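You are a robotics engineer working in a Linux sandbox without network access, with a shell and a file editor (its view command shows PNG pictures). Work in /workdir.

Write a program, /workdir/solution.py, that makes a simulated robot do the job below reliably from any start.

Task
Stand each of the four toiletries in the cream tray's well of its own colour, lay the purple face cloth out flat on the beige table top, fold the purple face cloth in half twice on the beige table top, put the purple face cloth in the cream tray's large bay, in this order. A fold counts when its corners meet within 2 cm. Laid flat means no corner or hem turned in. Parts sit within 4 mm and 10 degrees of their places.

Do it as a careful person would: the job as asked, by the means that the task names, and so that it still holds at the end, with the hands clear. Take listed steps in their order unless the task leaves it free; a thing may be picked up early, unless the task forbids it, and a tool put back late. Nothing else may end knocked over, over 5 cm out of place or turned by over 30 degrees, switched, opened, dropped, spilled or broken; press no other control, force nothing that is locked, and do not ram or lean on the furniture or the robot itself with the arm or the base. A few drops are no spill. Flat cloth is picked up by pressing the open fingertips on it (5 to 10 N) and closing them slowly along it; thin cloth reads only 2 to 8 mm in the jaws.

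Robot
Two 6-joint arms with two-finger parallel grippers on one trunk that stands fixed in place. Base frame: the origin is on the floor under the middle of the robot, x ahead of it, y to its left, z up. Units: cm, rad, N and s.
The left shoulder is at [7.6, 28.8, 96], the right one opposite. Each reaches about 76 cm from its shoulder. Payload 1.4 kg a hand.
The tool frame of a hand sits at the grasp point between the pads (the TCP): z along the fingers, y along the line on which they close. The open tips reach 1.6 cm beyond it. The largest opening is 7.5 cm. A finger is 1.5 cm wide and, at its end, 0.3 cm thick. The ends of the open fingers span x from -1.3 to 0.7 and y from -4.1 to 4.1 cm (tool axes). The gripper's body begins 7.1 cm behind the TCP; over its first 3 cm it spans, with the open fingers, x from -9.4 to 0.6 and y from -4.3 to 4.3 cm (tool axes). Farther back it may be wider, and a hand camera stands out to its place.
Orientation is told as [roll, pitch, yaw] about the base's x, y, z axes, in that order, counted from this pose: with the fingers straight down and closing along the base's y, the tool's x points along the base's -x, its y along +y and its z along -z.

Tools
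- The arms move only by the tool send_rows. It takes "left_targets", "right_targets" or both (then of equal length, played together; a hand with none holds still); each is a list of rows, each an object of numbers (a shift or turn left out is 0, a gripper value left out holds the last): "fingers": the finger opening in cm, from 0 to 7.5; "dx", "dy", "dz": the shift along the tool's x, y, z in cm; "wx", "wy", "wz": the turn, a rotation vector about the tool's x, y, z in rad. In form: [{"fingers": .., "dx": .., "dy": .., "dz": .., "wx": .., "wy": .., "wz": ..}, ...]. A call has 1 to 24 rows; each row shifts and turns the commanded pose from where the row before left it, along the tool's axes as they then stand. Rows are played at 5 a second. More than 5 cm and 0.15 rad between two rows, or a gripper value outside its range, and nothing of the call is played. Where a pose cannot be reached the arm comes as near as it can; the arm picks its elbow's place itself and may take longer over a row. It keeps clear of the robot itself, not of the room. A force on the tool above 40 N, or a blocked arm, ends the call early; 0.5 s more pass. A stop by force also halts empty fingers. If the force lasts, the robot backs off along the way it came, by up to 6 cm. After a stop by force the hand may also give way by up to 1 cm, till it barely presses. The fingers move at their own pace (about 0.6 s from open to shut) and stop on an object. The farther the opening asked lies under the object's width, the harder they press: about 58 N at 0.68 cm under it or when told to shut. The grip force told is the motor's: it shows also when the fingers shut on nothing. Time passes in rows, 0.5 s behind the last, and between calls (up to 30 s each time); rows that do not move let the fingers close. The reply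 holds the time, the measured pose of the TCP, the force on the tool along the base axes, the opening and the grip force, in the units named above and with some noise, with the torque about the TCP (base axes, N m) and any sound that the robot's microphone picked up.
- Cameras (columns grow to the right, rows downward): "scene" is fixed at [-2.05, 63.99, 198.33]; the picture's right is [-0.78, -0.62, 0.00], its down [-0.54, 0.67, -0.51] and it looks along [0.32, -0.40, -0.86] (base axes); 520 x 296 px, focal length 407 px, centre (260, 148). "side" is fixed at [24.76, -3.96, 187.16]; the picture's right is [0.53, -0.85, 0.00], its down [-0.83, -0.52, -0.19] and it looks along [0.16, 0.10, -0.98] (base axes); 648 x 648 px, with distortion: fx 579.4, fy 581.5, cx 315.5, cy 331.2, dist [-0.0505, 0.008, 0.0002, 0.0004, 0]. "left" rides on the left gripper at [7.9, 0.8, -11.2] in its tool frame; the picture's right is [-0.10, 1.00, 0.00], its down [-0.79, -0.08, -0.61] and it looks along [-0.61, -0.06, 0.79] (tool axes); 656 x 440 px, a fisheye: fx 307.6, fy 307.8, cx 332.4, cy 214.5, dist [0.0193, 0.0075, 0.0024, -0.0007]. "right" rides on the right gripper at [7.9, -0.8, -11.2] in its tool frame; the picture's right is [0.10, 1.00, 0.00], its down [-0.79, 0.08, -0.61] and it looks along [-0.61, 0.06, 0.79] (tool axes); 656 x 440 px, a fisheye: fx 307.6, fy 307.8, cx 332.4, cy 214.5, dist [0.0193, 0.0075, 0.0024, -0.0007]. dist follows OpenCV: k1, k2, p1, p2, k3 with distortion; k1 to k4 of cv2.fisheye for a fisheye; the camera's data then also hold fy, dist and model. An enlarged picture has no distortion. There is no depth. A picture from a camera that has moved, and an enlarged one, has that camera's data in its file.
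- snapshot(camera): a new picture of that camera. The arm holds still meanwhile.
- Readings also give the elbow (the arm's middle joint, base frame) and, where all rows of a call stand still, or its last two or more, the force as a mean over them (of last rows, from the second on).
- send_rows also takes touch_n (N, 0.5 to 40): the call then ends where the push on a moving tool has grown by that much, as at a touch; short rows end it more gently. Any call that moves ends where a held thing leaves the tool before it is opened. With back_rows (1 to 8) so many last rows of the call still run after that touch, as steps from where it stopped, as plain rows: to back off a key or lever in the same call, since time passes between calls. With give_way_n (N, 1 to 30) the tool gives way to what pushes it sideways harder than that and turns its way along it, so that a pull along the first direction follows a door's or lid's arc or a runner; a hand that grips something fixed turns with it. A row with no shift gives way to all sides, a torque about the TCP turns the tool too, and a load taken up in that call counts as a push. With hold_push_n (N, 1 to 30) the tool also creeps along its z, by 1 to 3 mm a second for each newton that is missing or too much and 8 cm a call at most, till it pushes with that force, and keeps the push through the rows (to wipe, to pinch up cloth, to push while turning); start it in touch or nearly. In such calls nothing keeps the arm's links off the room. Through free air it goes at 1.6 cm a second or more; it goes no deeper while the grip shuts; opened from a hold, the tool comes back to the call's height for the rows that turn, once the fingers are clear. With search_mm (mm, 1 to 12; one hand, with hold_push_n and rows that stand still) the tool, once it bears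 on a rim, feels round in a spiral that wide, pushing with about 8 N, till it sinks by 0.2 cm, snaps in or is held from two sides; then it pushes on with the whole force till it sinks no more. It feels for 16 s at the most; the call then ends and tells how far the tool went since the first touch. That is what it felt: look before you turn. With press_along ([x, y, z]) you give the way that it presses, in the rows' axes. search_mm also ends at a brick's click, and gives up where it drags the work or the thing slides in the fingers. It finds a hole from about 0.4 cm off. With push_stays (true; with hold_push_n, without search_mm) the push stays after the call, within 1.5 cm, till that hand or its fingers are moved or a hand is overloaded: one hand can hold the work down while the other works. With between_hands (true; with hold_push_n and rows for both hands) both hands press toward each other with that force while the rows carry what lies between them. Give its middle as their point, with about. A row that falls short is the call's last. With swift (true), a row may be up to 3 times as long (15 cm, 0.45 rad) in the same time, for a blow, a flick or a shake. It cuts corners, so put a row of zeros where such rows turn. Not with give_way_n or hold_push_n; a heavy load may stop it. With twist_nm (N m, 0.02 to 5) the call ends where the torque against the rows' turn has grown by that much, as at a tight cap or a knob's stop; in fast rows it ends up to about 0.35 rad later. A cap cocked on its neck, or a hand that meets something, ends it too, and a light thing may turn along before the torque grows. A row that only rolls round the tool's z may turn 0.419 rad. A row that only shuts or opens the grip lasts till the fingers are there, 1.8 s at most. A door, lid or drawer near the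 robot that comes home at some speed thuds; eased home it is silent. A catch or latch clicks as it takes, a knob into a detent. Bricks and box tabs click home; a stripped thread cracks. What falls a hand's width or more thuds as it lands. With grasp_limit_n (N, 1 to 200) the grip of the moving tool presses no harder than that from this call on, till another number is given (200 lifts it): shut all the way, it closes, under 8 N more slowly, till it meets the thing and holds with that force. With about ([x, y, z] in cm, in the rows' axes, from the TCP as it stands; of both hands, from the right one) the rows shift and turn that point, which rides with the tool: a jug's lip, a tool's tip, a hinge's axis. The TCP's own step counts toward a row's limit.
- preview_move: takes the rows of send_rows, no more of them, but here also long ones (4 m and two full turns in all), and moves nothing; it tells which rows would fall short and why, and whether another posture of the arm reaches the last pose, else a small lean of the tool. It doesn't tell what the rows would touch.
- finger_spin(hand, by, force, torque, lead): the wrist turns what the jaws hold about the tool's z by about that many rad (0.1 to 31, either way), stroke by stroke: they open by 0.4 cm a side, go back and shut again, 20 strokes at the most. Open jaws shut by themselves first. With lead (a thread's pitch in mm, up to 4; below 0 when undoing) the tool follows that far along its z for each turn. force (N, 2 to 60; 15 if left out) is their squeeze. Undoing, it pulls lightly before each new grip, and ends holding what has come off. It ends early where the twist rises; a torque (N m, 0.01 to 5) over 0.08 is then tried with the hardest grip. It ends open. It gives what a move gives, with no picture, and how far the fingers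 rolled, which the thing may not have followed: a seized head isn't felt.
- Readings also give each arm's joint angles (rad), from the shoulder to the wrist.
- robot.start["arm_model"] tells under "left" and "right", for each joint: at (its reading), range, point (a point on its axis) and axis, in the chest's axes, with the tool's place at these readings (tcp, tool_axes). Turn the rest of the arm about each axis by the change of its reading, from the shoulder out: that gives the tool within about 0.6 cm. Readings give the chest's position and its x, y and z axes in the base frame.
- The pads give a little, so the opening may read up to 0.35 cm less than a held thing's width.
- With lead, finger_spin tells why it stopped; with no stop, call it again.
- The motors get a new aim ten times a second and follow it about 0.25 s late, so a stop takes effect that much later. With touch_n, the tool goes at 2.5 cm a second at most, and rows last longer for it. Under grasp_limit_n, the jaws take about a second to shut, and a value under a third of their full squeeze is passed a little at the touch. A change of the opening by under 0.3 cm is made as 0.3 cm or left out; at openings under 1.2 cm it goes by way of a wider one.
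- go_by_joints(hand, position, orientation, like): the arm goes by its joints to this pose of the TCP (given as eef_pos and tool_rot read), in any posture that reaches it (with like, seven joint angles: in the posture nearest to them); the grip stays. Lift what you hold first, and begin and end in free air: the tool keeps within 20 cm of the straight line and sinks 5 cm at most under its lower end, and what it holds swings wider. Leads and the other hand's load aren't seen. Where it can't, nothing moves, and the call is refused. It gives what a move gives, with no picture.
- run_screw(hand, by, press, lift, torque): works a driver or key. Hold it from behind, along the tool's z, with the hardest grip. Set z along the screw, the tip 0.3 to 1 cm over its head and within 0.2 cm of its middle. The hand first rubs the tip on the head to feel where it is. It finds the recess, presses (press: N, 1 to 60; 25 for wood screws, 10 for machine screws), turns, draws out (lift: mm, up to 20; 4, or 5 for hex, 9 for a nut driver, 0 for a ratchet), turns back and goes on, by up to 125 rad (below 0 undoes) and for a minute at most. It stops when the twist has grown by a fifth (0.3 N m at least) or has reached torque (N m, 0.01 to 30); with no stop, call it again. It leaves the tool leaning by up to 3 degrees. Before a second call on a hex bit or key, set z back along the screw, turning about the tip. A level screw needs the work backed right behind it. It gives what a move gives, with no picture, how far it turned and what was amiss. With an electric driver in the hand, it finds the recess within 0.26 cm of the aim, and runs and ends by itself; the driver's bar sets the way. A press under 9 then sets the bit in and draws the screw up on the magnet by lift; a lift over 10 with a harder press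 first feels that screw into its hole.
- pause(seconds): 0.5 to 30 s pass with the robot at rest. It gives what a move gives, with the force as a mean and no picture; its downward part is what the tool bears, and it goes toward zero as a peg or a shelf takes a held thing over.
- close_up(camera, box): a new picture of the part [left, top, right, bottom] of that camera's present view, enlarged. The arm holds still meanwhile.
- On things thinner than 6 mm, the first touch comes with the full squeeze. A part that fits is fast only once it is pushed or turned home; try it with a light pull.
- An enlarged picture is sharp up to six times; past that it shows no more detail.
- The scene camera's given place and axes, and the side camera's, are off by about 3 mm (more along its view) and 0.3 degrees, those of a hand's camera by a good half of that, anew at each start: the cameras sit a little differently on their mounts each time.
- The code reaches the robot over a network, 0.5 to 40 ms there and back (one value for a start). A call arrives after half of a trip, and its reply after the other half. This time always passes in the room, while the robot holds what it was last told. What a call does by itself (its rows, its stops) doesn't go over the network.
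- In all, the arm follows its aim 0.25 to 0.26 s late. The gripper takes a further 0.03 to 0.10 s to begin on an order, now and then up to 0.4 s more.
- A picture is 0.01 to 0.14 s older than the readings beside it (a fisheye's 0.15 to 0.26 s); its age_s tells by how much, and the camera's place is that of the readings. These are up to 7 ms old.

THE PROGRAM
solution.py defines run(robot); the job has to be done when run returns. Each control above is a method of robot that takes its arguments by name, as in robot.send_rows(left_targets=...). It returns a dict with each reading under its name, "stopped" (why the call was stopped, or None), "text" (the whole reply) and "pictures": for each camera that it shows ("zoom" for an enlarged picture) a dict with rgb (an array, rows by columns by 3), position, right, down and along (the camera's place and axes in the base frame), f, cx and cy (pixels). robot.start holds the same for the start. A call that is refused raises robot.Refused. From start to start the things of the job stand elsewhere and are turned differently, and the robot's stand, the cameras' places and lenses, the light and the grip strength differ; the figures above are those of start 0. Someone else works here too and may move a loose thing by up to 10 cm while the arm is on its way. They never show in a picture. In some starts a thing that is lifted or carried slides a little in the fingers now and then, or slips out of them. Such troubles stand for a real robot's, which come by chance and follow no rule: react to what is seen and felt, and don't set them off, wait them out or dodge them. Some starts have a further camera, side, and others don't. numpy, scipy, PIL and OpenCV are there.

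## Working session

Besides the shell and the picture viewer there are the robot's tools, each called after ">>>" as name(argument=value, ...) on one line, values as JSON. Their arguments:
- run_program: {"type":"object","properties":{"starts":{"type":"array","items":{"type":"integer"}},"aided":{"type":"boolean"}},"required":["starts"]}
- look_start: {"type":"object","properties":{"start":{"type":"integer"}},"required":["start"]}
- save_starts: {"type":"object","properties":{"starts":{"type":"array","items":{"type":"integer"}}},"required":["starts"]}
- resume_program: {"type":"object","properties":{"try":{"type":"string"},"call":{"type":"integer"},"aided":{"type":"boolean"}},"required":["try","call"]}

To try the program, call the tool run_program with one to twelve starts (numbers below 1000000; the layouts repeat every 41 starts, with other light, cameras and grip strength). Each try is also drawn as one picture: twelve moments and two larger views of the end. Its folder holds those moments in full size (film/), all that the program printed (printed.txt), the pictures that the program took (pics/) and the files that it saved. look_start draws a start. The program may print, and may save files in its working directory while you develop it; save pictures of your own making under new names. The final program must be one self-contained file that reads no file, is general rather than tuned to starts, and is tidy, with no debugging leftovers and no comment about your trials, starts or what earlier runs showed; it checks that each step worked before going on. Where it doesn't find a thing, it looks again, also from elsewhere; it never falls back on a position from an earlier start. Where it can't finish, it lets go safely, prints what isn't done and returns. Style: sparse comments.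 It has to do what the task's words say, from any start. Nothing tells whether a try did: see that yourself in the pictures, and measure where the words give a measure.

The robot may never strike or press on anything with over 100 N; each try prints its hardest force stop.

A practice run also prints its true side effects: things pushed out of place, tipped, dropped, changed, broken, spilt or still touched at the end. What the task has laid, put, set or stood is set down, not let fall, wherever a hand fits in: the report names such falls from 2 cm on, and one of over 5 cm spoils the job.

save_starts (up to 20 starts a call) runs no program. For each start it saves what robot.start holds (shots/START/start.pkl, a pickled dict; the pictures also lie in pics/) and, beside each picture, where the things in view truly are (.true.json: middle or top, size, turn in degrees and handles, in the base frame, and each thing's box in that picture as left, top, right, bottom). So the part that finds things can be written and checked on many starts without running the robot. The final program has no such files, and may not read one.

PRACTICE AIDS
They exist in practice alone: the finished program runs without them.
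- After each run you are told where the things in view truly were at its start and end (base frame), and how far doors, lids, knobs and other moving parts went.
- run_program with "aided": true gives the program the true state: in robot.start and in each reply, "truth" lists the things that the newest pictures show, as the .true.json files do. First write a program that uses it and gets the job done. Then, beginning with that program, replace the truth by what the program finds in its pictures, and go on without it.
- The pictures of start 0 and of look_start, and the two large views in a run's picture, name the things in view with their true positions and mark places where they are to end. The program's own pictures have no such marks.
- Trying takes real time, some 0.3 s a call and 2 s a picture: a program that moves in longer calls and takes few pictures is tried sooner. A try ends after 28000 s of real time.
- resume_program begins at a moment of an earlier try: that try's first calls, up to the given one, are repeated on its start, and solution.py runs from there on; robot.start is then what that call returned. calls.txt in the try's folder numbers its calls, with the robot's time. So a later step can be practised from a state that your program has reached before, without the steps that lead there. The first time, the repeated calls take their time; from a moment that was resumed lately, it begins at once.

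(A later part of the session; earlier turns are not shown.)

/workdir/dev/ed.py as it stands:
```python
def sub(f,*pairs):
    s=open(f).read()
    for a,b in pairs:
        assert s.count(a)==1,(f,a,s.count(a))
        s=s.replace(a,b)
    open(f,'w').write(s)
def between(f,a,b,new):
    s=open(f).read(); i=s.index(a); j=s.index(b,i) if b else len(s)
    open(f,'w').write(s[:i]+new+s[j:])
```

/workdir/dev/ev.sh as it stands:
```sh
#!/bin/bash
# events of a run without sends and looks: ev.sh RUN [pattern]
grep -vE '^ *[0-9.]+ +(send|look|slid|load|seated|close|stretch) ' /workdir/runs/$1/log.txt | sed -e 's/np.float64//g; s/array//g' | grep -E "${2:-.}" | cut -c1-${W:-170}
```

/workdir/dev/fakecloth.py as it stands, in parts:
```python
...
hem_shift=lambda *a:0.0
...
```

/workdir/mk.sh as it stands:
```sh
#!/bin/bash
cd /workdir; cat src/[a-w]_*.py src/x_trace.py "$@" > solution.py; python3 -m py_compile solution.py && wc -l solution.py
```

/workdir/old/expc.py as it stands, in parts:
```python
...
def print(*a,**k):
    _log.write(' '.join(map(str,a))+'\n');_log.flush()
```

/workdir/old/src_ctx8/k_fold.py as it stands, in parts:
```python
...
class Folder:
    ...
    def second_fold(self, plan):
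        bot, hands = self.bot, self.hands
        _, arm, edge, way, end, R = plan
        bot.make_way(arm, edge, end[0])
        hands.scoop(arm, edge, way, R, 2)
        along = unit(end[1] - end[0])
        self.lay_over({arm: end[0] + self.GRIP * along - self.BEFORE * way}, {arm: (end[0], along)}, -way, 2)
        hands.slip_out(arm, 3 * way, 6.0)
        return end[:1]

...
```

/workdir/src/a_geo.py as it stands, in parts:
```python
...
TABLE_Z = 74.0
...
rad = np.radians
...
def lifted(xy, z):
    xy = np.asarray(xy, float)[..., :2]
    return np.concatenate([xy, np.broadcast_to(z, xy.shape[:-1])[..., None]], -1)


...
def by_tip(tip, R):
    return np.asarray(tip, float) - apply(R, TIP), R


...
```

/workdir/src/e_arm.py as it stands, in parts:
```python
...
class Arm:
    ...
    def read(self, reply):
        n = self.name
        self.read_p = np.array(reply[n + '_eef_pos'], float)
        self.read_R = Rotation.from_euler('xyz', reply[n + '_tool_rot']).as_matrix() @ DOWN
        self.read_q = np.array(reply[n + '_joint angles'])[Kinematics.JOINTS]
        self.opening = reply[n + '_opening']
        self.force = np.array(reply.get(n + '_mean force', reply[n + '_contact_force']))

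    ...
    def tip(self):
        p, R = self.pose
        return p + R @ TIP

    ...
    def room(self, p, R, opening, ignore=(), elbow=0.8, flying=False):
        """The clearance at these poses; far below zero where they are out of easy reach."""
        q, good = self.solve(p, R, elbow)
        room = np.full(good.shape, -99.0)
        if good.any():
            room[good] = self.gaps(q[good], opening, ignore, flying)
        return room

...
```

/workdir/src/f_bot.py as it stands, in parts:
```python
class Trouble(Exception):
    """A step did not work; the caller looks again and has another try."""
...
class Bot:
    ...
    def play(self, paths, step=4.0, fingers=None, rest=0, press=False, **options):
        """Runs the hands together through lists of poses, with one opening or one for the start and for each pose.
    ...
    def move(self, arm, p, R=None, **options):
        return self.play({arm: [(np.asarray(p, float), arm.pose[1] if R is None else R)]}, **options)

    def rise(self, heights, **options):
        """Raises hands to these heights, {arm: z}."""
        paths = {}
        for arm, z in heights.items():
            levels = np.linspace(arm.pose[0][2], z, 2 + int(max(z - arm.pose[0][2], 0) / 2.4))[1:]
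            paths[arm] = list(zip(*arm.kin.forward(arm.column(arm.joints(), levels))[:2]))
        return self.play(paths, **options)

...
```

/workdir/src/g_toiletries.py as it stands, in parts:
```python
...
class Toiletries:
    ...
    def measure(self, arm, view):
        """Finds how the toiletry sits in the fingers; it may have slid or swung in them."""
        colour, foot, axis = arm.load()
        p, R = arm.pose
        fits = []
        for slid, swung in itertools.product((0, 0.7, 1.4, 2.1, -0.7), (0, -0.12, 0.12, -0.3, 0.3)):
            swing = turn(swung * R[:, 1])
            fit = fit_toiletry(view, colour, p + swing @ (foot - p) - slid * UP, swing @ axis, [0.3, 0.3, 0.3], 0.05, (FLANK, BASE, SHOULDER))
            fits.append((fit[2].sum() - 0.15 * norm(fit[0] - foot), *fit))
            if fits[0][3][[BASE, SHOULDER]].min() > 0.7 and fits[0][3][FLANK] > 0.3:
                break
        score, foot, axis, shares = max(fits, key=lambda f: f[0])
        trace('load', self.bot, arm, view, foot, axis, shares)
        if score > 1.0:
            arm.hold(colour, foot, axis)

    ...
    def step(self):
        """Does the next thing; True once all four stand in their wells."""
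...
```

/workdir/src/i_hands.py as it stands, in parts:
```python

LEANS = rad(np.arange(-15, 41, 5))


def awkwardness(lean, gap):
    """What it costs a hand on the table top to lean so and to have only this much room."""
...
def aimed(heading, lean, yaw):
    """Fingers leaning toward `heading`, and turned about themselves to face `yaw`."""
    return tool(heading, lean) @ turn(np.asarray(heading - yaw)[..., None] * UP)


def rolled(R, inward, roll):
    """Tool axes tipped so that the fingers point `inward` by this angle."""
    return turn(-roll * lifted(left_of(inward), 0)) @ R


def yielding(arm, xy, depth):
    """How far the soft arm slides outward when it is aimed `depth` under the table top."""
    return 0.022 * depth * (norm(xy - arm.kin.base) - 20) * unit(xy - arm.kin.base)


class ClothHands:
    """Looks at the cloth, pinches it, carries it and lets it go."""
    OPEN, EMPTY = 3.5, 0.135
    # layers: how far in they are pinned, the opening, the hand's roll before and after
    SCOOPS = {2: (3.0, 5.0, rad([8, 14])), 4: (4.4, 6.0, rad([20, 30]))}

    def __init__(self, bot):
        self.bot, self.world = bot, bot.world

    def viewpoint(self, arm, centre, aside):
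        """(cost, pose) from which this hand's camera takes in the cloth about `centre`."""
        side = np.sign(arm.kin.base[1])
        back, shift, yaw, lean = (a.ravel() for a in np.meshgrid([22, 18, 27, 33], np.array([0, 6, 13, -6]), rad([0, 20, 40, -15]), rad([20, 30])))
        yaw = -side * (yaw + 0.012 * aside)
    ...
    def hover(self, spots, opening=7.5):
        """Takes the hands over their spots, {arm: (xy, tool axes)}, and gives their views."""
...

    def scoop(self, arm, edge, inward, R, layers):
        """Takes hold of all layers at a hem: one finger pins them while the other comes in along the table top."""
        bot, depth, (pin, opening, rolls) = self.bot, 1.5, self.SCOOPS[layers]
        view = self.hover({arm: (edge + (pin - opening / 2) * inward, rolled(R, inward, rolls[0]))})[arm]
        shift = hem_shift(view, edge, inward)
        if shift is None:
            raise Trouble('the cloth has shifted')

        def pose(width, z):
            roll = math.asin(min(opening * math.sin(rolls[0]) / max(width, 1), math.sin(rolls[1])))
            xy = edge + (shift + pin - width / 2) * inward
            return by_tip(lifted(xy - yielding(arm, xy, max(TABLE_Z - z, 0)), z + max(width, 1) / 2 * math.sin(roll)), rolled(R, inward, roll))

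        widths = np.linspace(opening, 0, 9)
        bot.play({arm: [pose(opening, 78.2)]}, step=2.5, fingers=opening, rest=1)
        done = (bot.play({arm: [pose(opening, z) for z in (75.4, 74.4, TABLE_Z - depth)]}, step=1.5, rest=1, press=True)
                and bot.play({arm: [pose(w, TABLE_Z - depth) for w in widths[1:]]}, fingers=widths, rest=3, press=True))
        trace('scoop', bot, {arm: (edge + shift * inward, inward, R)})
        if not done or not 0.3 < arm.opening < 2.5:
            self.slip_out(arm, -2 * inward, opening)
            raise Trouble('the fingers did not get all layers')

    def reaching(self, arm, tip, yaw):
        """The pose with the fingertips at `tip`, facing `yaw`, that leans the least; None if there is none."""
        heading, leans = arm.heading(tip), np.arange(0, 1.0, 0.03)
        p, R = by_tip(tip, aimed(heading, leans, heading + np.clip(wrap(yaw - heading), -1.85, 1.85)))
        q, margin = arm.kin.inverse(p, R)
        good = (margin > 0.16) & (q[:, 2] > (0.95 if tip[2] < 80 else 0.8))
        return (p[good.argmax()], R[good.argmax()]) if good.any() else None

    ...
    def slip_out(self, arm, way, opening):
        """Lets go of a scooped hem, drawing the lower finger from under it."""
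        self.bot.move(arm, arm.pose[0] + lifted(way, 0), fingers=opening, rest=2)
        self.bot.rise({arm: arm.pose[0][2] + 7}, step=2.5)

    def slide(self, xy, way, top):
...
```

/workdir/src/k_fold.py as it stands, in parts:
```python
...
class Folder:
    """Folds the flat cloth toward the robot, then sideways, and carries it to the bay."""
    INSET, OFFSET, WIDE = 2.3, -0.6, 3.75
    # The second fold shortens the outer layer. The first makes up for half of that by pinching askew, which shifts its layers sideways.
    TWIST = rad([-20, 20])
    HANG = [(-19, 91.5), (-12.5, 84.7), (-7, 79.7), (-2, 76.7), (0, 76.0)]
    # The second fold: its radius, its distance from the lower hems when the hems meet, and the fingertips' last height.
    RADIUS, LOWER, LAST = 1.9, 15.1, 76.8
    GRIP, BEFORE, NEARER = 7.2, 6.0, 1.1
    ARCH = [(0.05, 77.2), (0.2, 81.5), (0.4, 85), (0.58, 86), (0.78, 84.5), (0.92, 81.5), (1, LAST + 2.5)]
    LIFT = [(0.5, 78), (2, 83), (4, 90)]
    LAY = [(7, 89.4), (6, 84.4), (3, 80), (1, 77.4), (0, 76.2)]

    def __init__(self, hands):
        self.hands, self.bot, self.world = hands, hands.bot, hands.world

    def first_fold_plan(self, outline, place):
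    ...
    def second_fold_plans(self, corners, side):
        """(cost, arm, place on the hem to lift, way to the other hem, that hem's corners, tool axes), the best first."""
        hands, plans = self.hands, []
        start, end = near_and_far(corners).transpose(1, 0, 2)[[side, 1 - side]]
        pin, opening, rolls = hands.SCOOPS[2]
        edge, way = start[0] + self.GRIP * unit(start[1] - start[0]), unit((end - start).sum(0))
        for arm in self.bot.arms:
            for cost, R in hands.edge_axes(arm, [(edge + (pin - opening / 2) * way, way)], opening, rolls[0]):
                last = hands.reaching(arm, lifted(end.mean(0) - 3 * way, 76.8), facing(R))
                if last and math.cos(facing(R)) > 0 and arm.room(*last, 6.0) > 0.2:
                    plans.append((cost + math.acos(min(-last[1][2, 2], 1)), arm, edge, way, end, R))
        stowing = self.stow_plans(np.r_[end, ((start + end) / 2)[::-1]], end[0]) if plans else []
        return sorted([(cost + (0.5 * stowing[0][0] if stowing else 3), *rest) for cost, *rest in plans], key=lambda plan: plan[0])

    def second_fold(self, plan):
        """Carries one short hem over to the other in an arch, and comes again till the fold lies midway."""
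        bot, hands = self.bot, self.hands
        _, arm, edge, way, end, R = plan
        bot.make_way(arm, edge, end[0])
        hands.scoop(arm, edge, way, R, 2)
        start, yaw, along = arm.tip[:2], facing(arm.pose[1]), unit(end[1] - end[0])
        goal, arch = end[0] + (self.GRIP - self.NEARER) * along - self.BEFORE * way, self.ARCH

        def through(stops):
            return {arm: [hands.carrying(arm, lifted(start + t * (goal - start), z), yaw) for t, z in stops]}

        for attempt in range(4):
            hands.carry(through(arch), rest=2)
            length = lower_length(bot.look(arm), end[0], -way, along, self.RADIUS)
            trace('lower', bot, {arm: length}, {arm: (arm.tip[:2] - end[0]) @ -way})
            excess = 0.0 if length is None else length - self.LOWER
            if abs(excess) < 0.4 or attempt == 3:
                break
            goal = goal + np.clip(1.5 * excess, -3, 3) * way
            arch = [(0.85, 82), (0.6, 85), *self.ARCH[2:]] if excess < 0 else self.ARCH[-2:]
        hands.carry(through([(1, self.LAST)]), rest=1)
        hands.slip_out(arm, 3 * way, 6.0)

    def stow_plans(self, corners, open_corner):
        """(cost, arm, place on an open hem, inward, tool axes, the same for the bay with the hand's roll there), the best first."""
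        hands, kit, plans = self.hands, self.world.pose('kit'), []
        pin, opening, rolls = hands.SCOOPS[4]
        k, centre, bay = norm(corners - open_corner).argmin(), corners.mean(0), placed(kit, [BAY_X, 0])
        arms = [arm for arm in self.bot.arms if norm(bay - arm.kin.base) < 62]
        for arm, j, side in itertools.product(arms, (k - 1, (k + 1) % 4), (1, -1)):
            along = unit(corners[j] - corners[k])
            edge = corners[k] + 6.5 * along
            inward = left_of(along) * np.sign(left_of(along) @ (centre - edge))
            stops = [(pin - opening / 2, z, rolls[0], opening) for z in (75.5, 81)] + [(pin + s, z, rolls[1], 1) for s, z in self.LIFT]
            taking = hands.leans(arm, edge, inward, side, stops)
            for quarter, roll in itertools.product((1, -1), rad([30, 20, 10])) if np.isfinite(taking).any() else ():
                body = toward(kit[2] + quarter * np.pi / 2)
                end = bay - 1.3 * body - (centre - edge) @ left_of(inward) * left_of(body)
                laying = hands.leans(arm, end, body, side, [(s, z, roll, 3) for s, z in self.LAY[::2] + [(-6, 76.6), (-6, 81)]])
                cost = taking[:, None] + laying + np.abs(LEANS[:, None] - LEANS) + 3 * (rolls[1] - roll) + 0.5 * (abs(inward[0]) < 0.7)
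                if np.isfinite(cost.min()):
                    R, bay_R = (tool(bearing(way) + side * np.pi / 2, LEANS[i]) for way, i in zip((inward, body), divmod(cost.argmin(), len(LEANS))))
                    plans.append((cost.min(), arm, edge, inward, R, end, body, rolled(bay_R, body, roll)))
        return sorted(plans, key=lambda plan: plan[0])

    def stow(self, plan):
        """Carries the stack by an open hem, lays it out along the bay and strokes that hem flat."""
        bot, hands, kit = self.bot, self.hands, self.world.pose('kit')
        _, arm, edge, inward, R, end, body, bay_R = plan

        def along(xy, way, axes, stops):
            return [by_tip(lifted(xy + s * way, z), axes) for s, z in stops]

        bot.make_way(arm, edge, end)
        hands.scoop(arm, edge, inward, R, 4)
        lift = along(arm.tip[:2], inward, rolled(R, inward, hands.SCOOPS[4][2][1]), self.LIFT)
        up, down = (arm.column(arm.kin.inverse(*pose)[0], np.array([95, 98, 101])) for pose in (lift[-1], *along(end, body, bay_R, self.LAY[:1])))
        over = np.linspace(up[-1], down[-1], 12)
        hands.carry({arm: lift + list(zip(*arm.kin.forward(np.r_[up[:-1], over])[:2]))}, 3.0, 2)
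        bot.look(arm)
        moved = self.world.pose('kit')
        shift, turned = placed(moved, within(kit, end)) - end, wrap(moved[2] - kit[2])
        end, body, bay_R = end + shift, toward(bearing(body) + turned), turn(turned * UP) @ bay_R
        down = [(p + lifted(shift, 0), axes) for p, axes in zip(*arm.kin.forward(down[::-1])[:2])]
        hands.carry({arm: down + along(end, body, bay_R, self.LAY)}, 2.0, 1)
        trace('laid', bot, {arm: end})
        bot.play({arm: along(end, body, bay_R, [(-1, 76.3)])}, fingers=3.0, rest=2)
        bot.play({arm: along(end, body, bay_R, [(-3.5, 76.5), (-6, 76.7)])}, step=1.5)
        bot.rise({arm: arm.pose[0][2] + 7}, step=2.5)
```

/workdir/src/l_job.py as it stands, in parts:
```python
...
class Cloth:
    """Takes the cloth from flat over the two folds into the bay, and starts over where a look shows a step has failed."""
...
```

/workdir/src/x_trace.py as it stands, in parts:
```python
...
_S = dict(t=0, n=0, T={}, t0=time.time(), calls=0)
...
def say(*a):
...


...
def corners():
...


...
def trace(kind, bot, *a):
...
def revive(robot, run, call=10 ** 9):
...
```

View /workdir/view/m.png

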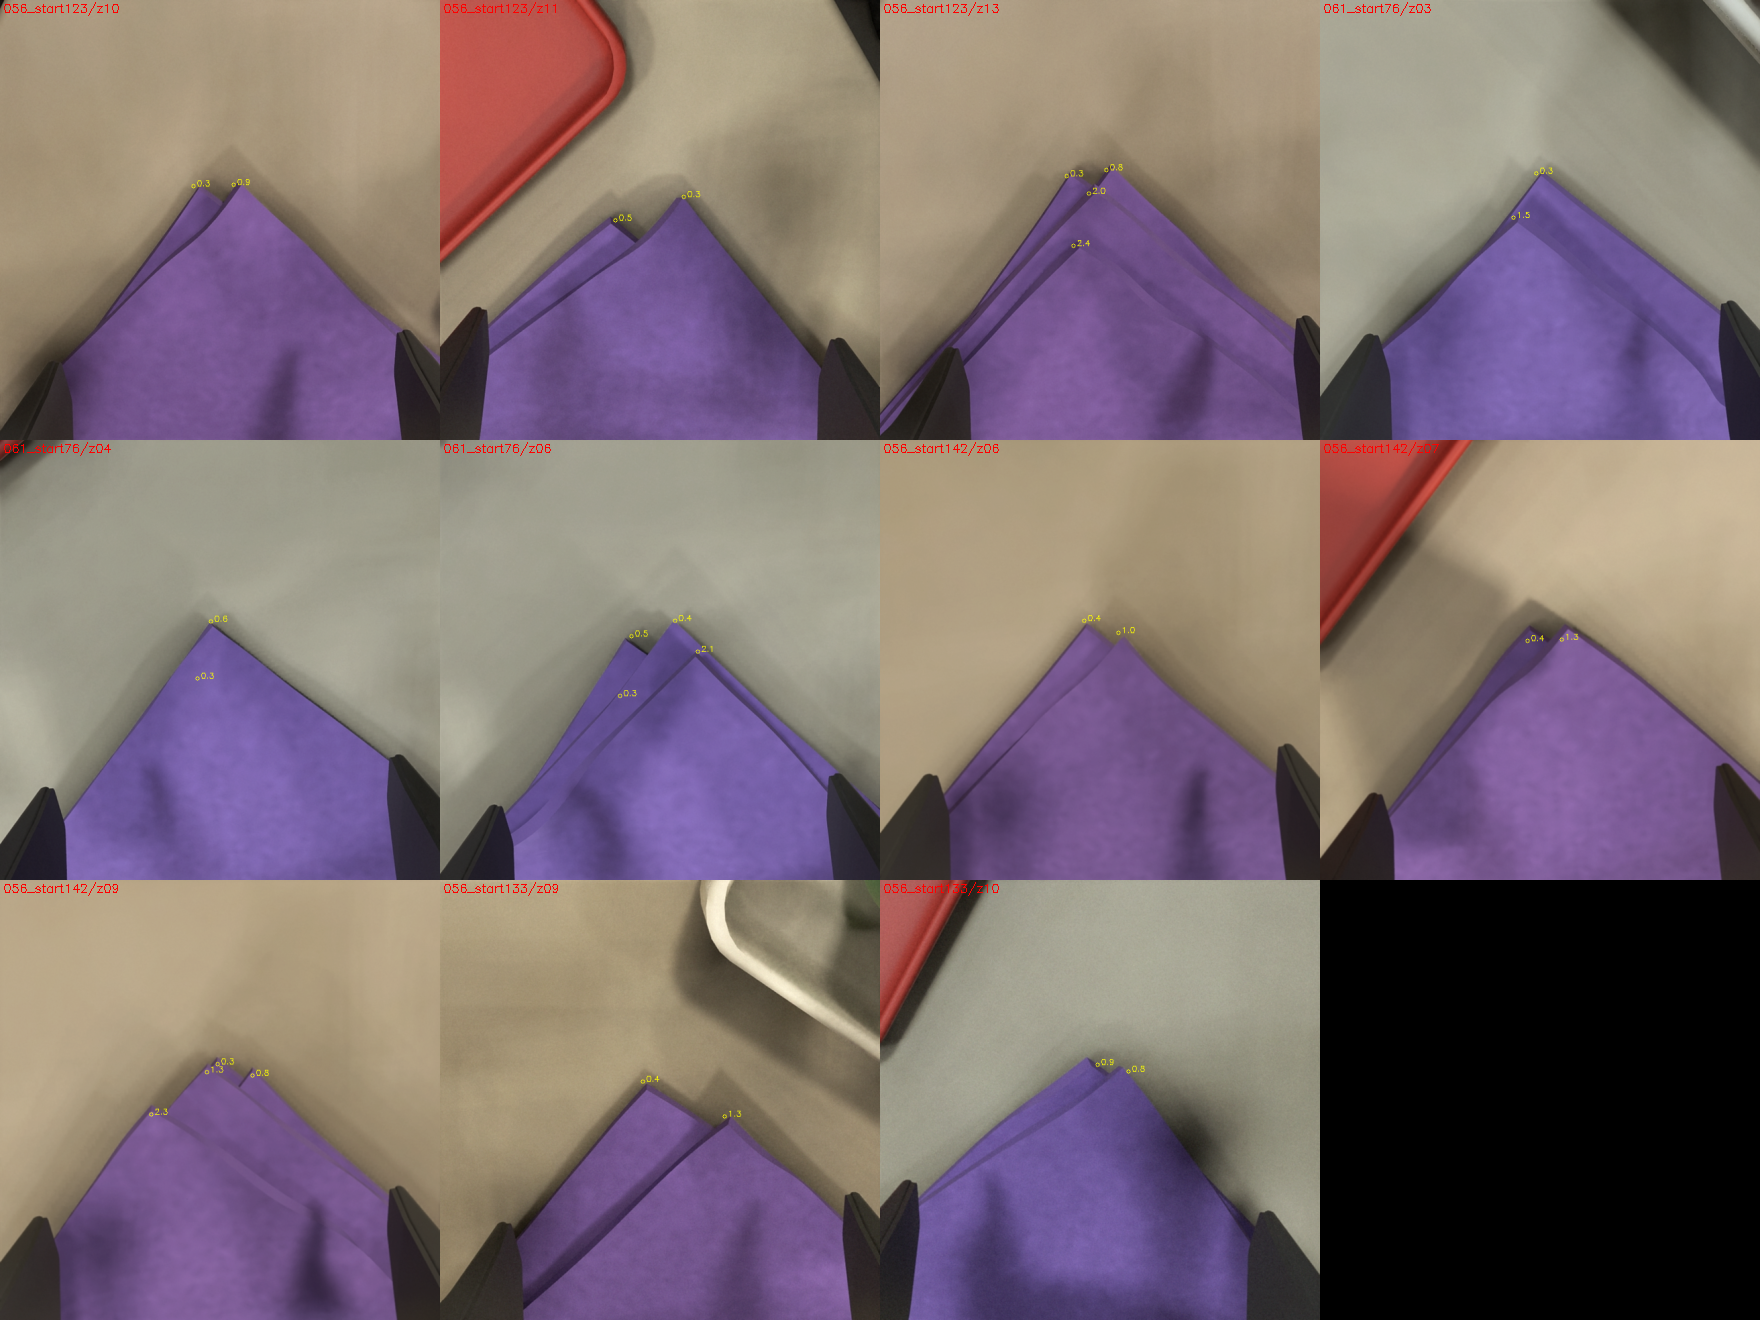

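```bash
cd /workdir && for r in 057 058 059 060 061; do echo $r; W=260 dev/ev.sh ${r}_start76 'MID|middle|PINCH|LOWER|SCOOP|RES|fold' | cut -c1-210; done; grep -h -i "hardest\|force" runs/056_start142/calls.txt | head -8; grep -h "send" runs/056_start142/log.txt | grep -i "force" | cut -c1-200 | head
```

```text
057
104.7 middle 6 left [(-0.3444683505436596), (0.10110291942482344), (-0.0019885137923203343)]
104.7 middle 6 right [(-0.4746530299782722), (0.23510575943217482), (0.20198261791923902)]
104.7  MID [('l', 'aim', 0.09, 'tip', 0.35, -1.8, 7.45), ('r', 'aim', 0.15, 'tip', 0.66, 2.1, 7.51)] sides [29.4  29.21] z [75.2 74.5 75.  74.3] view 4
109.9  PINCH [('l', 0.41, [0.3, 0.1, 74.2], [0.0, -1.0, 10.0], -113, 0), ('r', 0.38, [-0.1, 0.0, 74.1], [0.0, 0.0, 8.0], 67, 0)]
109.9  MID [('l', 'aim', 0.09, 'tip', 0.38, -2.0, 0.41), ('r', 'aim', 0.15, 'tip', 0.02, 2.4, 0.38)] sides [26.4 26. ] z [75.2 74.5 74.9 74.3] view 4
058
104.4 middle 6 left [(-0.2651095655044479), (0.061402464843609186), (-0.0004160606076247315)]
104.4 middle 6 right [(-0.4634200170622914), (0.25504759806081057), (0.16990518604720192)]
104.4  MID [('l', 'aim', -0.49, 'tip', -0.27, -1.6, 7.45), ('r', 'aim', -0.45, 'tip', -0.3, 2.1, 7.51)] sides [29.4  29.21] z [75.2 74.5 75.  74.3] view 4
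109.8  PINCH [('l', 0.41, [0.3, 0.1, 74.2], [-1.0, -1.0, 11.0], -113, 0), ('r', 0.4, [-0.0, -0.1, 74.2], [0.0, 0.0, 8.0], 67, 0)]
109.8  MID [('l', 'aim', -0.49, 'tip', -0.15, -2.0, 0.41), ('r', 'aim', -0.45, 'tip', -0.47, 2.3, 0.4)] sides [26.3 26.4] z [75.2 74.6 74.9 74.3] view 4
059
104.3 middle 6 left [(-0.3809988484348195), (0.10347187812154707), (0.00019507318666875075)]
104.3 middle 6 right [(-0.428819548848537), (0.12888266531079304), (0.22389155255863105)]
104.3  MID [('l', 'aim', -0.93, 'tip', -0.71, -1.8, 7.45), ('r', 'aim', -0.85, 'tip', -0.5, 2.2, 7.51)] sides [29.4  29.21] z [75.2 74.5 75.  74.3] view 4
110.0  PINCH [('l', 0.4, [0.4, -0.0, 74.2], [-0.0, -1.0, 10.0], -113, 0), ('r', 0.38, [-0.1, 0.0, 74.2], [1.0, 1.0, 8.0], 67, 0)]
110.0  MID [('l', 'aim', -0.93, 'tip', -0.53, -2.1, 0.4), ('r', 'aim', -0.85, 'tip', -0.92, 2.5, 0.38)] sides [26.4 26.5] z [75.2 74.6 74.9 74.3] view 4
060
104.8 middle 6 left [(-0.33576574258534886), (0.22896148077513856), (-0.0003932904401719264)]
104.8 middle 6 right [(-0.44211471885455284), (0.12798762917754591), (0.24863407135481114)]
104.8  MID [('l', 'aim', -1.39, 'tip', -1.05, -1.7, 7.45), ('r', 'aim', -1.25, 'tip', -0.9, 2.2, 7.51)] sides [29.4  29.21] z [75.2 74.5 75.  74.3] view 4
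110.6  PINCH [('l', 0.41, [0.3, 0.0, 74.2], [-2.0, -0.0, 11.0], -113, 0), ('r', 0.38, [-0.1, -0.0, 74.2], [-0.0, 0.0, 9.0], 67, 0)]
110.6  MID [('l', 'aim', -1.39, 'tip', -1.06, -2.0, 0.41), ('r', 'aim', -1.25, 'tip', -1.35, 2.5, 0.38)] sides [26.5 26. ] z [75.2 74.5 75.  74.3] view 4
061
104.7 middle 6 left [(-0.44002186051236514), (0.09852432708466592), (0.0010467258872167338)]
104.7 middle 6 right [(-0.4547151372809506), (0.23134246605122408), (0.2088101266438046)]
104.7  MID [('l', 'aim', -0.36, 'tip', -0.14, -1.6, 7.45), ('r', 'aim', -0.32, 'tip', 0.06, 2.2, 7.51)] sides [29.4  29.21] z [75.2 74.5 75.  74.3] view 4
114.5  PINCH [('l', 0.4, [0.3, 0.1, 74.2], [-1.0, -1.0, 10.0], -111, 0), ('r', 0.67, [-0.0, -0.2, 74.1], [-1.0, -1.0, 8.0], 69, 0)]
114.5  MID [('l', 'aim', -0.36, 'tip', -0.09, -2.0, 0.4), ('r', 'aim', -0.32, 'tip', -0.36, 2.3, 0.67)] sides [26.2 26.4] z [75.2 74.6 74.9 74.3] view 4
153.2  SCOOP [('l', 0.72, 2.8, -2, 0, [-1.0, 3.0, 10.0])] [[34.8, 20.6, 74.9], [33.7, -8.3, 74.3], [32.0, -9.1, 74.6], [34.1, 19.5, 76.2]]
157.4  LOWER 30 [('l', 16.07, 6.4, 0.68)] view 10 [[32.2, -2.5, 81.6], [33.8, -8.5, 74.3], [32.0, -9.3, 74.6], [31.2, -5.1, 80.1]]
159.2  LOWER 32 [('l', 15.07, 5.0, 0.68)] view 11 [[32.1, -3.9, 81.6], [33.8, -8.6, 74.3], [32.0, -9.4, 74.6], [31.2, -6.5, 80.2]]
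335.8   send 207 [('l', 11, [33.09, 20.83, 76.75], 5.97, [-2.0, 0.0, 2.0])] stopped in row 2 (left hand): the force on the tool passed its limit at 47 N (the readings are from after the 
366.0   send 224 [('l', 11, [32.91, 20.73, 76.75], 5.94, [-1.0, 1.0, 3.0])] stopped in row 2 (left hand): the force on the tool passed its limit at 53 N (the readings are from after the 
395.1   send 240 [('l', 6, [33.21, 20.8, 76.72], 6.0, [0.0, -0.0, 0.0])] stopped in row 5 (left hand): the force on the tool passed its limit at 40 N (the readings are from after the 
425.0   send 257 [('l', 11, [32.82, 20.83, 76.76], 5.95, [-2.0, 1.0, 3.0])] stopped in row 2 (left hand): the force on the tool passed its limit at 62 N (the readings are from after the 
455.2   send 274 [('l', 11, [33.06, 20.89, 76.75], 5.91, [0.0, 1.0, 1.0])] stopped in row 2 (left hand): the force on the tool passed its limit at 44 N (the readings are from after the 
485.5   send 291 [('l', 11, [32.51, 20.77, 76.73], 5.93, [-0.0, 1.0, 6.0])] stopped in row 2 (left hand): the force on the tool passed its limit at 56 N (the readings are from after the 
515.7   send 308 [('l', 11, [32.93, 20.71, 76.71], 5.97, [-2.0, 1.0, 2.0])] stopped in row 2 (left hand): the force on the tool passed its limit at 47 N (the readings are from after the 
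544.7   send 324 [('l', 6, [32.99, 20.92, 76.71], 5.98, [-0.0, 1.0, 1.0])] stopped in row 5 (left hand): the force on the tool passed its limit at 40 N (the readings are from after the 
```

```bash
cd /workdir && cat src/e_arm.py; grep -n "def clearance" -A32 src/c_world.py
```

```text
def hand_shape(opening):
    """Balls (x, y, z, radius) that cover the hand and the space that its fingers close over, in tool axes."""
    balls = [(x, side * (opening / 2 + 0.08 * back), 1.6 - back, 0.3) for back in (0.3, 1.6, 3.1, 4.6, 6.1, 7.6)
             for x in np.linspace(0.4, -0.9 - 0.5 * back, 2 + int(back / 2.5)) for side in (-1, 0, 1)]
    balls += [(x, y, -8.1, 1.0) for x in np.linspace(-8.4, -0.4, 5) for y in np.linspace(-3.6, 3.6, 5)]
    balls += [(x, y, -11.5, 2.2) for x in (-7.4, -4.4, -1.4) for y in (-4, 0, 4)]
    return np.array(balls + [(-4.1, 0, -15, 4.5), (-4.1, 0, -21, 5), (3.5, 0, -13, 2), (7.9, 0, -11.2, 2.8)])


class Arm:
    """One arm's readings, and where its hand truly is once the joint offsets are allowed for."""
    GIVE = np.array([0, 0.24, 0.17, 0.45, 1.2, 0]) / 1000

    def __init__(self, name, start, world):
        self.name, self.world = name, world
        self.kin = Kinematics(start['arm_model'][name], np.array(start['chest position']))
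        self.slack, self.tint, self.held, self.aim = np.zeros(6), None, None, None
        # The offsets tilt the hand but leave its grasp point true at a pose in the middle of the reach.
        self.middle = self.kin.inverse(lifted(self.kin.base + [33, 0], 90), DOWN)[0]
        p, _, points, axes = self.kin.forward(self.middle)
        self.zeroing, self.middle_sag = np.cross(axes, p - points).T, self.sag(self.middle)
        self.read(start)

    def read(self, reply):
        n = self.name
        self.read_p = np.array(reply[n + '_eef_pos'], float)
        self.read_R = Rotation.from_euler('xyz', reply[n + '_tool_rot']).as_matrix() @ DOWN
        self.read_q = np.array(reply[n + '_joint angles'])[Kinematics.JOINTS]
        self.opening = reply[n + '_opening']
        self.force = np.array(reply.get(n + '_mean force', reply[n + '_contact_force']))

    def sag(self, q):
        """How far the hand's weight bends each joint."""
        p, R, points, axes = self.kin.forward(q)
        return self.GIVE * (np.cross(UP, p + R @ [-2, 0, -13] - points) * axes).sum(1)

    def error(self, q, offsets, slack):
        """The shift and turn from the pose that is read at these joint angles to the true one."""
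        true = q + offsets + slack + self.sag(q) - self.middle_sag
        p, R, _, _ = self.kin.forward(np.array([q, true, self.middle, self.middle + offsets]))
        return p[1] - p[0] - (p[3] - p[2]), R[1] @ R[0].T

    def corrected(self, offsets, slack):
        shift, rotation = self.error(self.read_q, offsets, slack)
        return self.read_p + shift, rotation @ self.read_R

    @property
    def pose(self):
        return self.corrected(self.world.offsets(self.name), self.slack)

    @property
    def tip(self):
        p, R = self.pose
        return p + R @ TIP

    def joints(self):
        return self.kin.refine(*self.pose, self.read_q, 3)[0]

    def heading(self, p):
        return bearing(np.asarray(p)[..., :2] - self.kin.base)

    def as_read(self, p, R):
        """What the readings will be when the hand truly has this pose."""
        offsets = self.world.offsets(self.name)
        q, margin = self.kin.inverse(p, R)
        shift, rotation = self.error(q - offsets if margin > -0.5 else self.read_q, offsets, self.slack)
        return p - shift, rotation.T @ R

    def load(self):
        colour, foot, axis = self.held
        p, R = self.pose
        return colour, p + R @ foot, R @ axis

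    def hold(self, colour, foot, axis):
        p, R = self.pose
        self.held = colour, R.T @ (foot - p), R.T @ axis

    def notice_slide(self, opening_before):
        """Fingers that have closed further on their load have slid from its body to its cap."""
        if self.held and self.opening < opening_before - 0.3:
            colour, foot, axis = self.held
            self.held = colour, foot - axis * max(TOILETRIES[colour][1] + 0.5 + foot @ axis, 0), axis
            return True
        return False

    def holds(self):
        """Whether the fingers still have the toiletry, if only by its cap."""
        return self.opening > 2 * TOILETRIES[self.held[0]][0] * CAP_SHARE - 0.5

    def balls(self, q, opening):
        p, R, joints, _ = self.kin.forward(q)
        shape = hand_shape(opening)
        forearm = joints[..., 3:4, :] + (joints[..., 2:3, :] - joints[..., 3:4, :]) * np.linspace(0, 1, 5)[:, None]
        centres = np.concatenate([p[..., None, :] + shape[:, :3] @ flipped(R), forearm], -2)
        return centres, np.r_[shape[:, 3], [4.5] * 5]

    def solve(self, p, R, elbow):
        """Joint angles for these poses, and which of them are within easy reach."""
        q, margin = self.kin.inverse(p, R)
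        read = q - self.world.offsets(self.name)
        free = np.minimum(read - self.kin.range[:, 0], self.kin.range[:, 1] - read).min(-1)
        return q, (np.minimum(margin, free) > 0.04) & (q[..., 2] > elbow)

    def gaps(self, q, opening, ignore=(), flying=False):
        """The clearance of hand and forearm. When `flying`, the fingertips and the load must keep off the table too."""
        centres, radii = self.balls(q, opening)
        gaps = self.world.clearance(centres, ignore) - radii
        gaps = np.where((radii > 0.5) | flying, np.minimum(gaps, centres[..., 2] - radii - TABLE_Z), gaps).min(-1)
        stand = np.maximum(centres[..., 0] - PLATE[0], centres[..., 2] - PLATE[2]) - radii
        gaps = np.where(stand.min(-1) > 1.2, gaps, np.minimum(gaps, -1))
        if flying and self.held:
            p, R = self.kin.forward(q)[:2]
            hull = p[..., None, :] + cylinder(*self.held, 0) @ flipped(R)
            gaps = np.minimum(gaps, np.minimum(self.world.clearance(hull, ignore), hull[..., 2] - TABLE_Z - 1).min(-1))
        return gaps

    def room(self, p, R, opening, ignore=(), elbow=0.8, flying=False):
        """The clearance at these poses; far below zero where they are out of easy reach."""
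        q, good = self.solve(p, R, elbow)
        room = np.full(good.shape, -99.0)
        if good.any():
            room[good] = self.gaps(q[good], opening, ignore, flying)
        return room

    def column(self, q, levels):
        """Joint angles that raise the hand from `q` to each level, drawn in and leaned out only as the reach demands."""
        p, R = self.kin.forward(q)[:2]
        pull, lean = (a.ravel() for a in np.meshgrid([0, 0.7, 1.5, 2.5, 4, 6, 8, 11, 14, 18], rad([0, 6, 14, 25])))
        out = lifted(toward(self.heading(p)), 0)
        raised, good = self.solve(lifted(p - pull[:, None] * out, 0) + levels[:, None, None] * UP,
                                  turn(lean[:, None] * np.cross(out, UP)) @ R, 0.7)
        best = np.where(good, pull + 25 * lean, np.inf).argmin(1)
        column = [q]
        for k, level in enumerate(levels):
            column.append(raised[k, best[k]] if level > p[2] + 0.3 and good[k].any() else column[-1])
        return np.array(column[1:])

    def route(self, p, R, opening, step):
        """Poses that lead to the goal as low as there is room for; None if every way is blocked."""
        goal, margin = self.kin.inverse(p, R)
        if margin < -0.05:
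            return None
        levels = min(self.pose[0][2], p[2]) + np.array([0, 1.2, 2.5, 4, 5.5, 7.5, 9.5, 12, 14.5, 17, 20, 23])
        ends = [self.column(q, np.minimum(levels, 103)) for q in (self.joints(), goal)]
        tucked = [np.tile(self.kin.inverse(lifted(self.kin.base + 15 * toward(a), 99), tool(a))[0], (len(levels), 1))
                  for a in (self.heading(self.pose[0]), self.heading(p))]
        for stops in (ends, ends[:1] + tucked + ends[1:]):
            grid = np.concatenate([np.linspace(a, b, 2 + int(np.abs(b - a).max() / 0.035))[:-1] for a, b in zip(stops, stops[1:])] + [ends[1][None]])
            places, axes = self.kin.forward(grid)[:2]
            way = cheapest_way(places, self.gaps(grid, opening, flying=True), 0.04 if self.held else 0.004)
            if way:
                return thinned([(places[node], axes[node]) for node in way[:-1]] + [(p, R)], step)
        return None


def cheapest_way(places, gaps, dread):
    """Nodes (stage, level) through a grid of hand places, from the foot of its first column to the foot of its last."""
    risk = np.maximum(2.6 - gaps, 0) ** 2 + dread * (places[..., 2] - TABLE_Z) + 1e6 * (gaps < 0.25)
    climb = [0.25 * (places[i, :, 2] - places[i, 0, 2]) + np.cumsum(np.maximum(min(gaps[i, 0], 0.5) - 0.3 - gaps[i], 0)) * fear
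             for i, fear in ((0, 100), (-1, 1e6))]
    total, came = climb[0] + np.minimum(risk[0], 30), []
    levels = np.arange(len(total))
    for stage in risk[1:]:
        options = total + np.where(np.abs(levels[:, None] - levels) > 1, np.inf, 0.15 * np.abs(levels[:, None] - levels))
        came.append(options.argmin(1))
        total = options.min(1) + stage
    total += climb[1]
    if total.min() > 1e5:
        return None
    way = [total.argmin()]
    for before in came[::-1]:
        way.insert(0, before[way[0]])
    return [(0, k) for k in range(way[0])] + list(enumerate(way)) + [(len(came), k) for k in range(way[-1] - 1, -1, -1)]


def rows_between(a, b, step):
    return max(norm(b[0] - a[0]) / step, norm(rotvec(a[1].T @ b[1])) / 0.14)


def thinned(poses, step):
    """Leaves out the poses that one straight row passes anyway."""
    kept = poses[:1]
    for pose, following in zip(poses[1:], poses[2:]):
        stray = norm(np.cross(pose[0] - kept[-1][0], unit(following[0] - kept[-1][0])))
        if rows_between(kept[-1], following, step) > 0.97 or stray > 0.4:
            kept.append(pose)
    return kept[1:] + poses[-1:]
167:    def clearance(self, points, ignore=()):
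168-        """Distance from each point to the nearest thing above the table top."""
169-        xy, z = points[..., :2], points[..., 2]
170-
171-        def prism(aside, top):
172-            return norm(np.maximum(np.stack([aside, z - top], -1), 0)) + np.minimum(np.maximum(aside, z - top), 0)
173-
174-        gaps = [prism(xy[..., 0] - PLATE[0], PLATE[2]), self.from_leaflet(xy, z)]
175-        beside = within(self.pose('table'), xy) + TABLE_SIZE / 2
176-        gaps += [prism(np.maximum(beside[..., 1] + 5, 8 - beside[..., 0]), 88), prism(np.maximum(beside[..., 1] + 11, 17.5 - beside[..., 0]), 114)]
177-        if 'kit' in self.known:
178-            local = within(self.pose('kit'), xy)
179-            walls = np.minimum(np.abs(box_distance(local, KIT_HALF - 0.15)), box_distance(local - [5.75, 0], [0, KIT_HALF[1]]))
180-            gaps.append(prism(walls - 0.15, RIM_Z))
181-        if 'red' in self.known and 'red' not in ignore:
182-            gaps.append(prism(box_distance(within(self.pose('red'), xy), RED_HALF), 75.2))
183-        for colour, (foot, axis) in self.toiletries().items():
184-            if colour not in ignore:
185-                (r, h, _), along = TOILETRIES[colour], (points - foot) @ axis
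186-                gaps.append(box_distance(np.stack([norm(points - foot - along[..., None] * axis), along - h / 2], -1), [r, h / 2]))
187-        return np.min(gaps, 0)
188-
189-    def search(self, view, name):
190-        corner = self.pose('table')[:2] - TABLE_SIZE / 2
191-        grid = corner + np.stack(np.mgrid[0:66:0.25, 0:121:0.25], -1)
192-        near = (norm(grid - view.origin[:2]) < 42)
193-
194-        def flat(image, z):
195-            return np.nan_to_num(view.at(image, lifted(grid, z))) * near
196-
197-        def coarse(m, sigma=2.0):
198-            return blur(m, sigma)[::4, ::4]
199-
```

```bash
cd /workdir && cp -r src old/src_ctx14 && python3 - <<'E'
exec(open('dev/ed.py').read())
sub('src/i_hands.py',
('''    # layers: how far in they are pinned, the opening, the hand's roll before and after
    SCOOPS = {2: (3.0, 5.0, rad([8, 14])), 4: (4.4, 6.0, rad([20, 30]))}
''','''    SCOOPS = {2: Scoop(0.5, 3.0, 5.0, rad([8, 14]), 1.5), 4: Scoop(2.3, 2.3, 7.0, rad([14, 20]), 1.0)}
'''),
('''LEANS = rad(np.arange(-15, 41, 5))
''','''LEANS = rad(np.arange(-15, 41, 5))
# How far inside a hem the jaws' middle starts and ends, their opening, the hand's roll before and after, and how deep it is aimed.
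Scoop = collections.namedtuple('Scoop', 'start end opening rolls depth')
'''))
between('src/i_hands.py','    def scoop(self','    def reaching(self','''    def scoop(self, arm, edge, inward, R, layers):
        """Takes hold of all layers at a hem: one finger presses on them while the other comes in along the table top."""
        bot, (start, end, opening, rolls, depth) = self.bot, self.SCOOPS[layers]
        view = self.hover({arm: (edge + start * inward, rolled(R, inward, rolls[0]))})[arm]
        shift = hem_shift(view, edge, inward)
        if shift is None:
            raise Trouble('the cloth has shifted')

        def pose(width, z):
            roll = math.asin(min(opening * math.sin(rolls[0]) / max(width, 1), math.sin(rolls[1])))
            xy = edge + (shift + end + (start - end) * width / opening) * inward
            return by_tip(lifted(xy - yielding(arm, xy, max(TABLE_Z - z, 0)), z + max(width, 1) / 2 * math.sin(roll)), rolled(R, inward, roll))

        bot.play({arm: [pose(opening, 78.2)]}, step=2.5, fingers=opening, rest=1)
        for z in TABLE_Z - depth * np.array([1, 0.5, 0.1]):
            widths = np.linspace(min(arm.opening, opening), 0, 9)
            down = [pose(widths[0], level) for level in (75.4, 74.4, z)]
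            done = (bot.play({arm: down[2 * (arm.tip[2] < 76):]}, step=1.5, rest=1, press=True)
                    and bot.play({arm: [pose(w, z) for w in widths[1:]]}, fingers=widths, rest=3, press=True))
            if done:
                break
        trace('scoop', bot, {arm: (edge + shift * inward, inward, R)})
        if not done or not 0.3 < arm.opening < 2.5:
            self.slip_out(arm, -2 * inward, opening)
            raise Trouble('the fingers did not get all layers')

''')
sub('src/i_hands.py',
('''        self.bot.move(arm, arm.pose[0] + lifted(way, 0), fingers=opening, rest=2)
        self.bot.rise({arm: arm.pose[0][2] + 7}, step=2.5)
''','''        p, R = arm.pose
        share = next((s for s in (1, 0.6, 0.3) if arm.room(p + lifted(s * way, 0), R, opening, elbow=0.6) > 0.2), 0)
        self.bot.move(arm, p + lifted(share * way, 0), fingers=opening, rest=2)
        self.bot.rise({arm: arm.pose[0][2] + 7}, step=2.5)
'''))
sub('src/k_fold.py',
('INSET, OFFSET, WIDE = 2.3, -0.6, 3.75','INSET, OFFSET, WIDE = 2.3, -0.7, 3.75'),
('RADIUS, LOWER, LAST = 1.9, 15.1, 76.8','RADIUS, LOWER, LAST = 1.9, 14.7, 76.8'),
('GRIP, BEFORE, NEARER = 7.2, 6.0, 1.1','GRIP, BEFORE = 7.2, 5.0'),
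('(self.GRIP - self.NEARER) * along','self.GRIP * along'),
('        pin, opening, rolls = hands.SCOOPS[2]\n','        scoop = hands.SCOOPS[2]\n'),
('[(edge + (pin - opening / 2) * way, way)], opening, rolls[0])','[(edge + scoop.start * way, way)], scoop.opening, scoop.rolls[0])'),
('        pin, opening, rolls = hands.SCOOPS[4]\n','        start, finish, opening, rolls, _ = hands.SCOOPS[4]\n'),
("stops = [(pin - opening / 2, z, rolls[0], opening) for z in (75.5, 81)] + [(pin + s, z, rolls[1], 1) for s, z in self.LIFT]",
 "stops = [(start, z, rolls[0], opening) for z in (75.5, 81)] + [(finish + s, z, rolls[1], 1) for s, z in self.LIFT]"),
("3 * (rolls[1] - roll)","3 * (rad(30) - roll)"),
("hands.SCOOPS[4][2][1]","hands.SCOOPS[4].rolls[1]"),
('''        bot.play({arm: along(end, body, bay_R, [(-1, 76.3)])}, fingers=3.0, rest=2)
        bot.play({arm: along(end, body, bay_R, [(-3.5, 76.5), (-6, 76.7)])}, step=1.5)
        bot.rise({arm: arm.pose[0][2] + 7}, step=2.5)
''','''        hands.slip_out(arm, -3 * body, 5.0)
'''))
E
cat > src/y_lab.py <<'E'


def run(robot):
    bot = revive(robot, '044_start76', 56)
    cloth = Cloth(bot, corners()[:, :2].mean(0))
    try:
        for _ in range(2):
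            cloth.step()
        say('CHECKPOINT', _S['calls'])
        _S['order'] = (0, 1, 2, 3)
        cloth.step(); cloth.step()
    except Exception as e:
        trace('trouble', None, e)
    print(_S['t'], _S['calls'], round(time.time() - _S['t0']))
E
./mk.sh src/y_lab.py; cat dev/fakecloth.py | head -60
```

```text
2673 solution.py
src=open('/workdir/dev/fake.py').read().split("if __name__")
exec(src[0])
RealOutline=Outline
class FO:
    found=True
    def __init__(s,P):
        P=np.array(P,float);s.ring=np.concatenate([np.linspace(a,b,int(norm(b-a)/.2),endpoint=False) for a,b in zip(P,np.roll(P,-1,0))]);s.seen=np.ones(len(s.ring),bool);s.centre=P.mean(0);s.area=cv2.contourArea(P.astype(np.float32))
        s.corners=[Corner(s.ring,s.seen,norm(s.ring-p).argmin(),.2) for p in P]
    nearest=Outline.nearest;box=Outline.box
def fsetup(k):
    rb,bot,l=setup(k);W=bot.world;W.loose={};W.filled=set(TOILETRIES)
    bot.look=lambda a:V;bot.enlarge=lambda *a:V
    send=bot.send
    def s2(rows,**k):
        for r in rows.values():
            for x in r:
                if x.get('fingers')==0:x['fingers']=1.0
        return send(rows,**k)
    bot.send=s2
    bot.play({bot.left:[(np.array([26,36,98.]),tool(0.))],bot.right:[(np.array([20,-30,98.]),tool(0.))]})
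    return rb,bot,l
hem_shift=lambda *a:0.0
lower_length=lambda *a:None
if __name__=='__main__':
  for k in map(int,sys.argv[1:]) if sys.argv[1:] else range(41):
    rb,bot,l=fsetup(k);W=bot.world;C=np.array(l['cloth'])[:,:2];cl=Cloth(bot,C.mean(0));t0=time.time()
    out=['%.1f'%best_place(bot,W.pose('red'))[0]]
    def wrapm(obj,name,tag):
        f=getattr(obj,name)
        def g(*a):
            out.append(tag(*a));return f(*a)
        setattr(obj,name,g)
    lean=lambda R:'%d'%np.degrees(np.arccos(min(1,-R[2,2])))
    wrapm(cl.tray,'slide',lambda g:'slide%s'%(g-W.pose('red'))[:2].round())
    wrapm(cl.flattener,'spread',lambda *a:'spread');wrapm(cl.flattener,'draw_over',lambda *a:'draw'+'H'*int(a[2]))
    wrapm(cl.folder,'first_fold',lambda g,c,e,s:'F1(%s x%.0f s%d)'%(','.join(lean(R) for _,R in g.values()),e[0],s))
    wrapm(cl.folder,'second_fold',lambda p:'F2(%s%s%+d)'%(p[1].name[0],lean(p[5]),p[3][1].round()))
    wrapm(cl.folder,'stow',lambda p:'stow(%s%s in%d body%d R%s c%.1f)'%(p[1].name[0],lean(p[4]),np.degrees(bearing(p[3])),np.degrees(bearing(p[6])),lean(p[7]),p[0]))
    try:
        cl.tray.make_room(FO([C[3],C[2],C[1],C[0]+[0,6]]));p=best_place(bot,W.pose('red'))[1]
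        cl.tray.make_room(FO(np.array([[-1,-1],[1,-1],[1,1],[-1,1]])*14.75+p))
    except Trouble as e:out.append('TROUBLE '+str(e))
    cl.tray.slides=9
    room,p=best_place(bot,W.pose('red'));out.append('%.1f'%room);h=14.75
    sq=np.array([[-1,-1],[1,-1],[1,1],[-1,1]])
    def shapes():
        yield [C[3],C[2],C[1],C[0]+[0,6]]
        yield np.array([[2,14],[-1,-14],[16,-14],[20,0]])+p
        yield np.array([[-1,-1],[1,-1],[1,.8],[-.5,1]])*h+p
        yield sq*h+p
        yield sq*[7.6,h]+cl.open_corners.mean(0)+[7.4,0] if len(cl.open_corners) else sq*h+p
        yield sq*7.8+cl.open_corners[0]+[7.8,-7.8*np.sign(cl.open_corners[0][1]-p[1])] if len(cl.open_corners) else sq*h+p
        yield placed(W.pose('kit'),sq*7.8+[BAY_X,0])
    for P in shapes():
        o=FO(P);Outline=lambda *a,**k:o
        try:
            cl.centre=o.centre
            if cl.step():out.append('DONE')
        except Trouble as e:out.append('TROUBLE '+str(e))
    try:
```

>>> resume_program(try="044_start76", call=56, aided=true)

```text
start 76: the program ran to its end; ended at 212 s after 59 calls; force stops 0; side effects: none; picture: runs/066_start76/film.png
truly, at the start (base frame, cm): cream shower kit tray middle [39.2, 40.5, 75.7], turned -92.0 degrees; shower gel bottle middle [36.5, -30.9, 79.8], turned -109.0 degrees; shampoo bottle middle [39.0, -23.3, 79.3], turned -109.0 degrees; hand cream jar middle [31.4, -20.8, 76.9], turned -109.0 degrees; deodorant stick middle [28.9, -28.3, 78.1], turned -109.0 degrees; purple face cloth middle [58.8, -30.9, 75.8], its own corners [[58.9, -29.1, 74.3], [70.1, -24.6, 74.3], [53.0, -39.1, 74.3], [43.4, -26.6, 74.4]], 40% lying open; beige table top top [59.5, 18.0, 74.0], turned -90.0 degrees; cream tray's large bay top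 [39.4, 44.8, 74.4], turned -92.0 degrees; red toiletry tray middle [34.0, -25.8, 74.6], turned -109.0 degrees; glass cleaner spray middle [42.8, -59.0, 99.0], turned -6.0 degrees; glass cleaner trigger middle [39.4, -58.6, 108.2], turned to -0.0 degrees (shut 0.0, open 20.0); sanitiser trigger middle [52.4, -57.8, 108.2], turned to -0.0 degrees (shut 0.0, open 20.0); sanitiser spray middle [55.8, -58.1, 99.0], turned -5.0 degrees
truly, at the end (base frame, cm): cream shower kit tray middle [39.2, 40.5, 75.7], turned -92.0 degrees; shower gel bottle middle [36.5, -30.9, 79.8], turned -109.0 degrees; shampoo bottle middle [39.0, -23.3, 79.3], turned -109.0 degrees; hand cream jar middle [31.4, -20.8, 76.9], turned -109.0 degrees; deodorant stick middle [28.9, -28.3, 78.1], turned -109.0 degrees; purple face cloth middle [47.5, 5.1, 74.5], its own corners [[56.4, 19.0, 74.3], [55.3, -8.1, 74.3], [39.1, -9.7, 74.3], [39.7, 20.0, 74.3]], 76% lying open; beige table top top [59.5, 18.0, 74.0], turned -90.0 degrees; cream tray's large bay top [39.4, 44.8, 74.4], turned -92.0 degrees; leaflet middle [76.5, 20.6, 87.3], turned -84.0 degrees; red toiletry tray middle [34.0, -25.8, 74.6], turned -109.0 degrees
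truly, parts that move: glass cleaner trigger turns from 0 (shut) to 20 (open) degrees: -0 at the start, -0 to -0 on the way, -0 at the end; sanitiser trigger turns from 0 (shut) to 20 (open) degrees: -0 at the start, -0 to -0 on the way, -0 at the end
211.7 59 388
```

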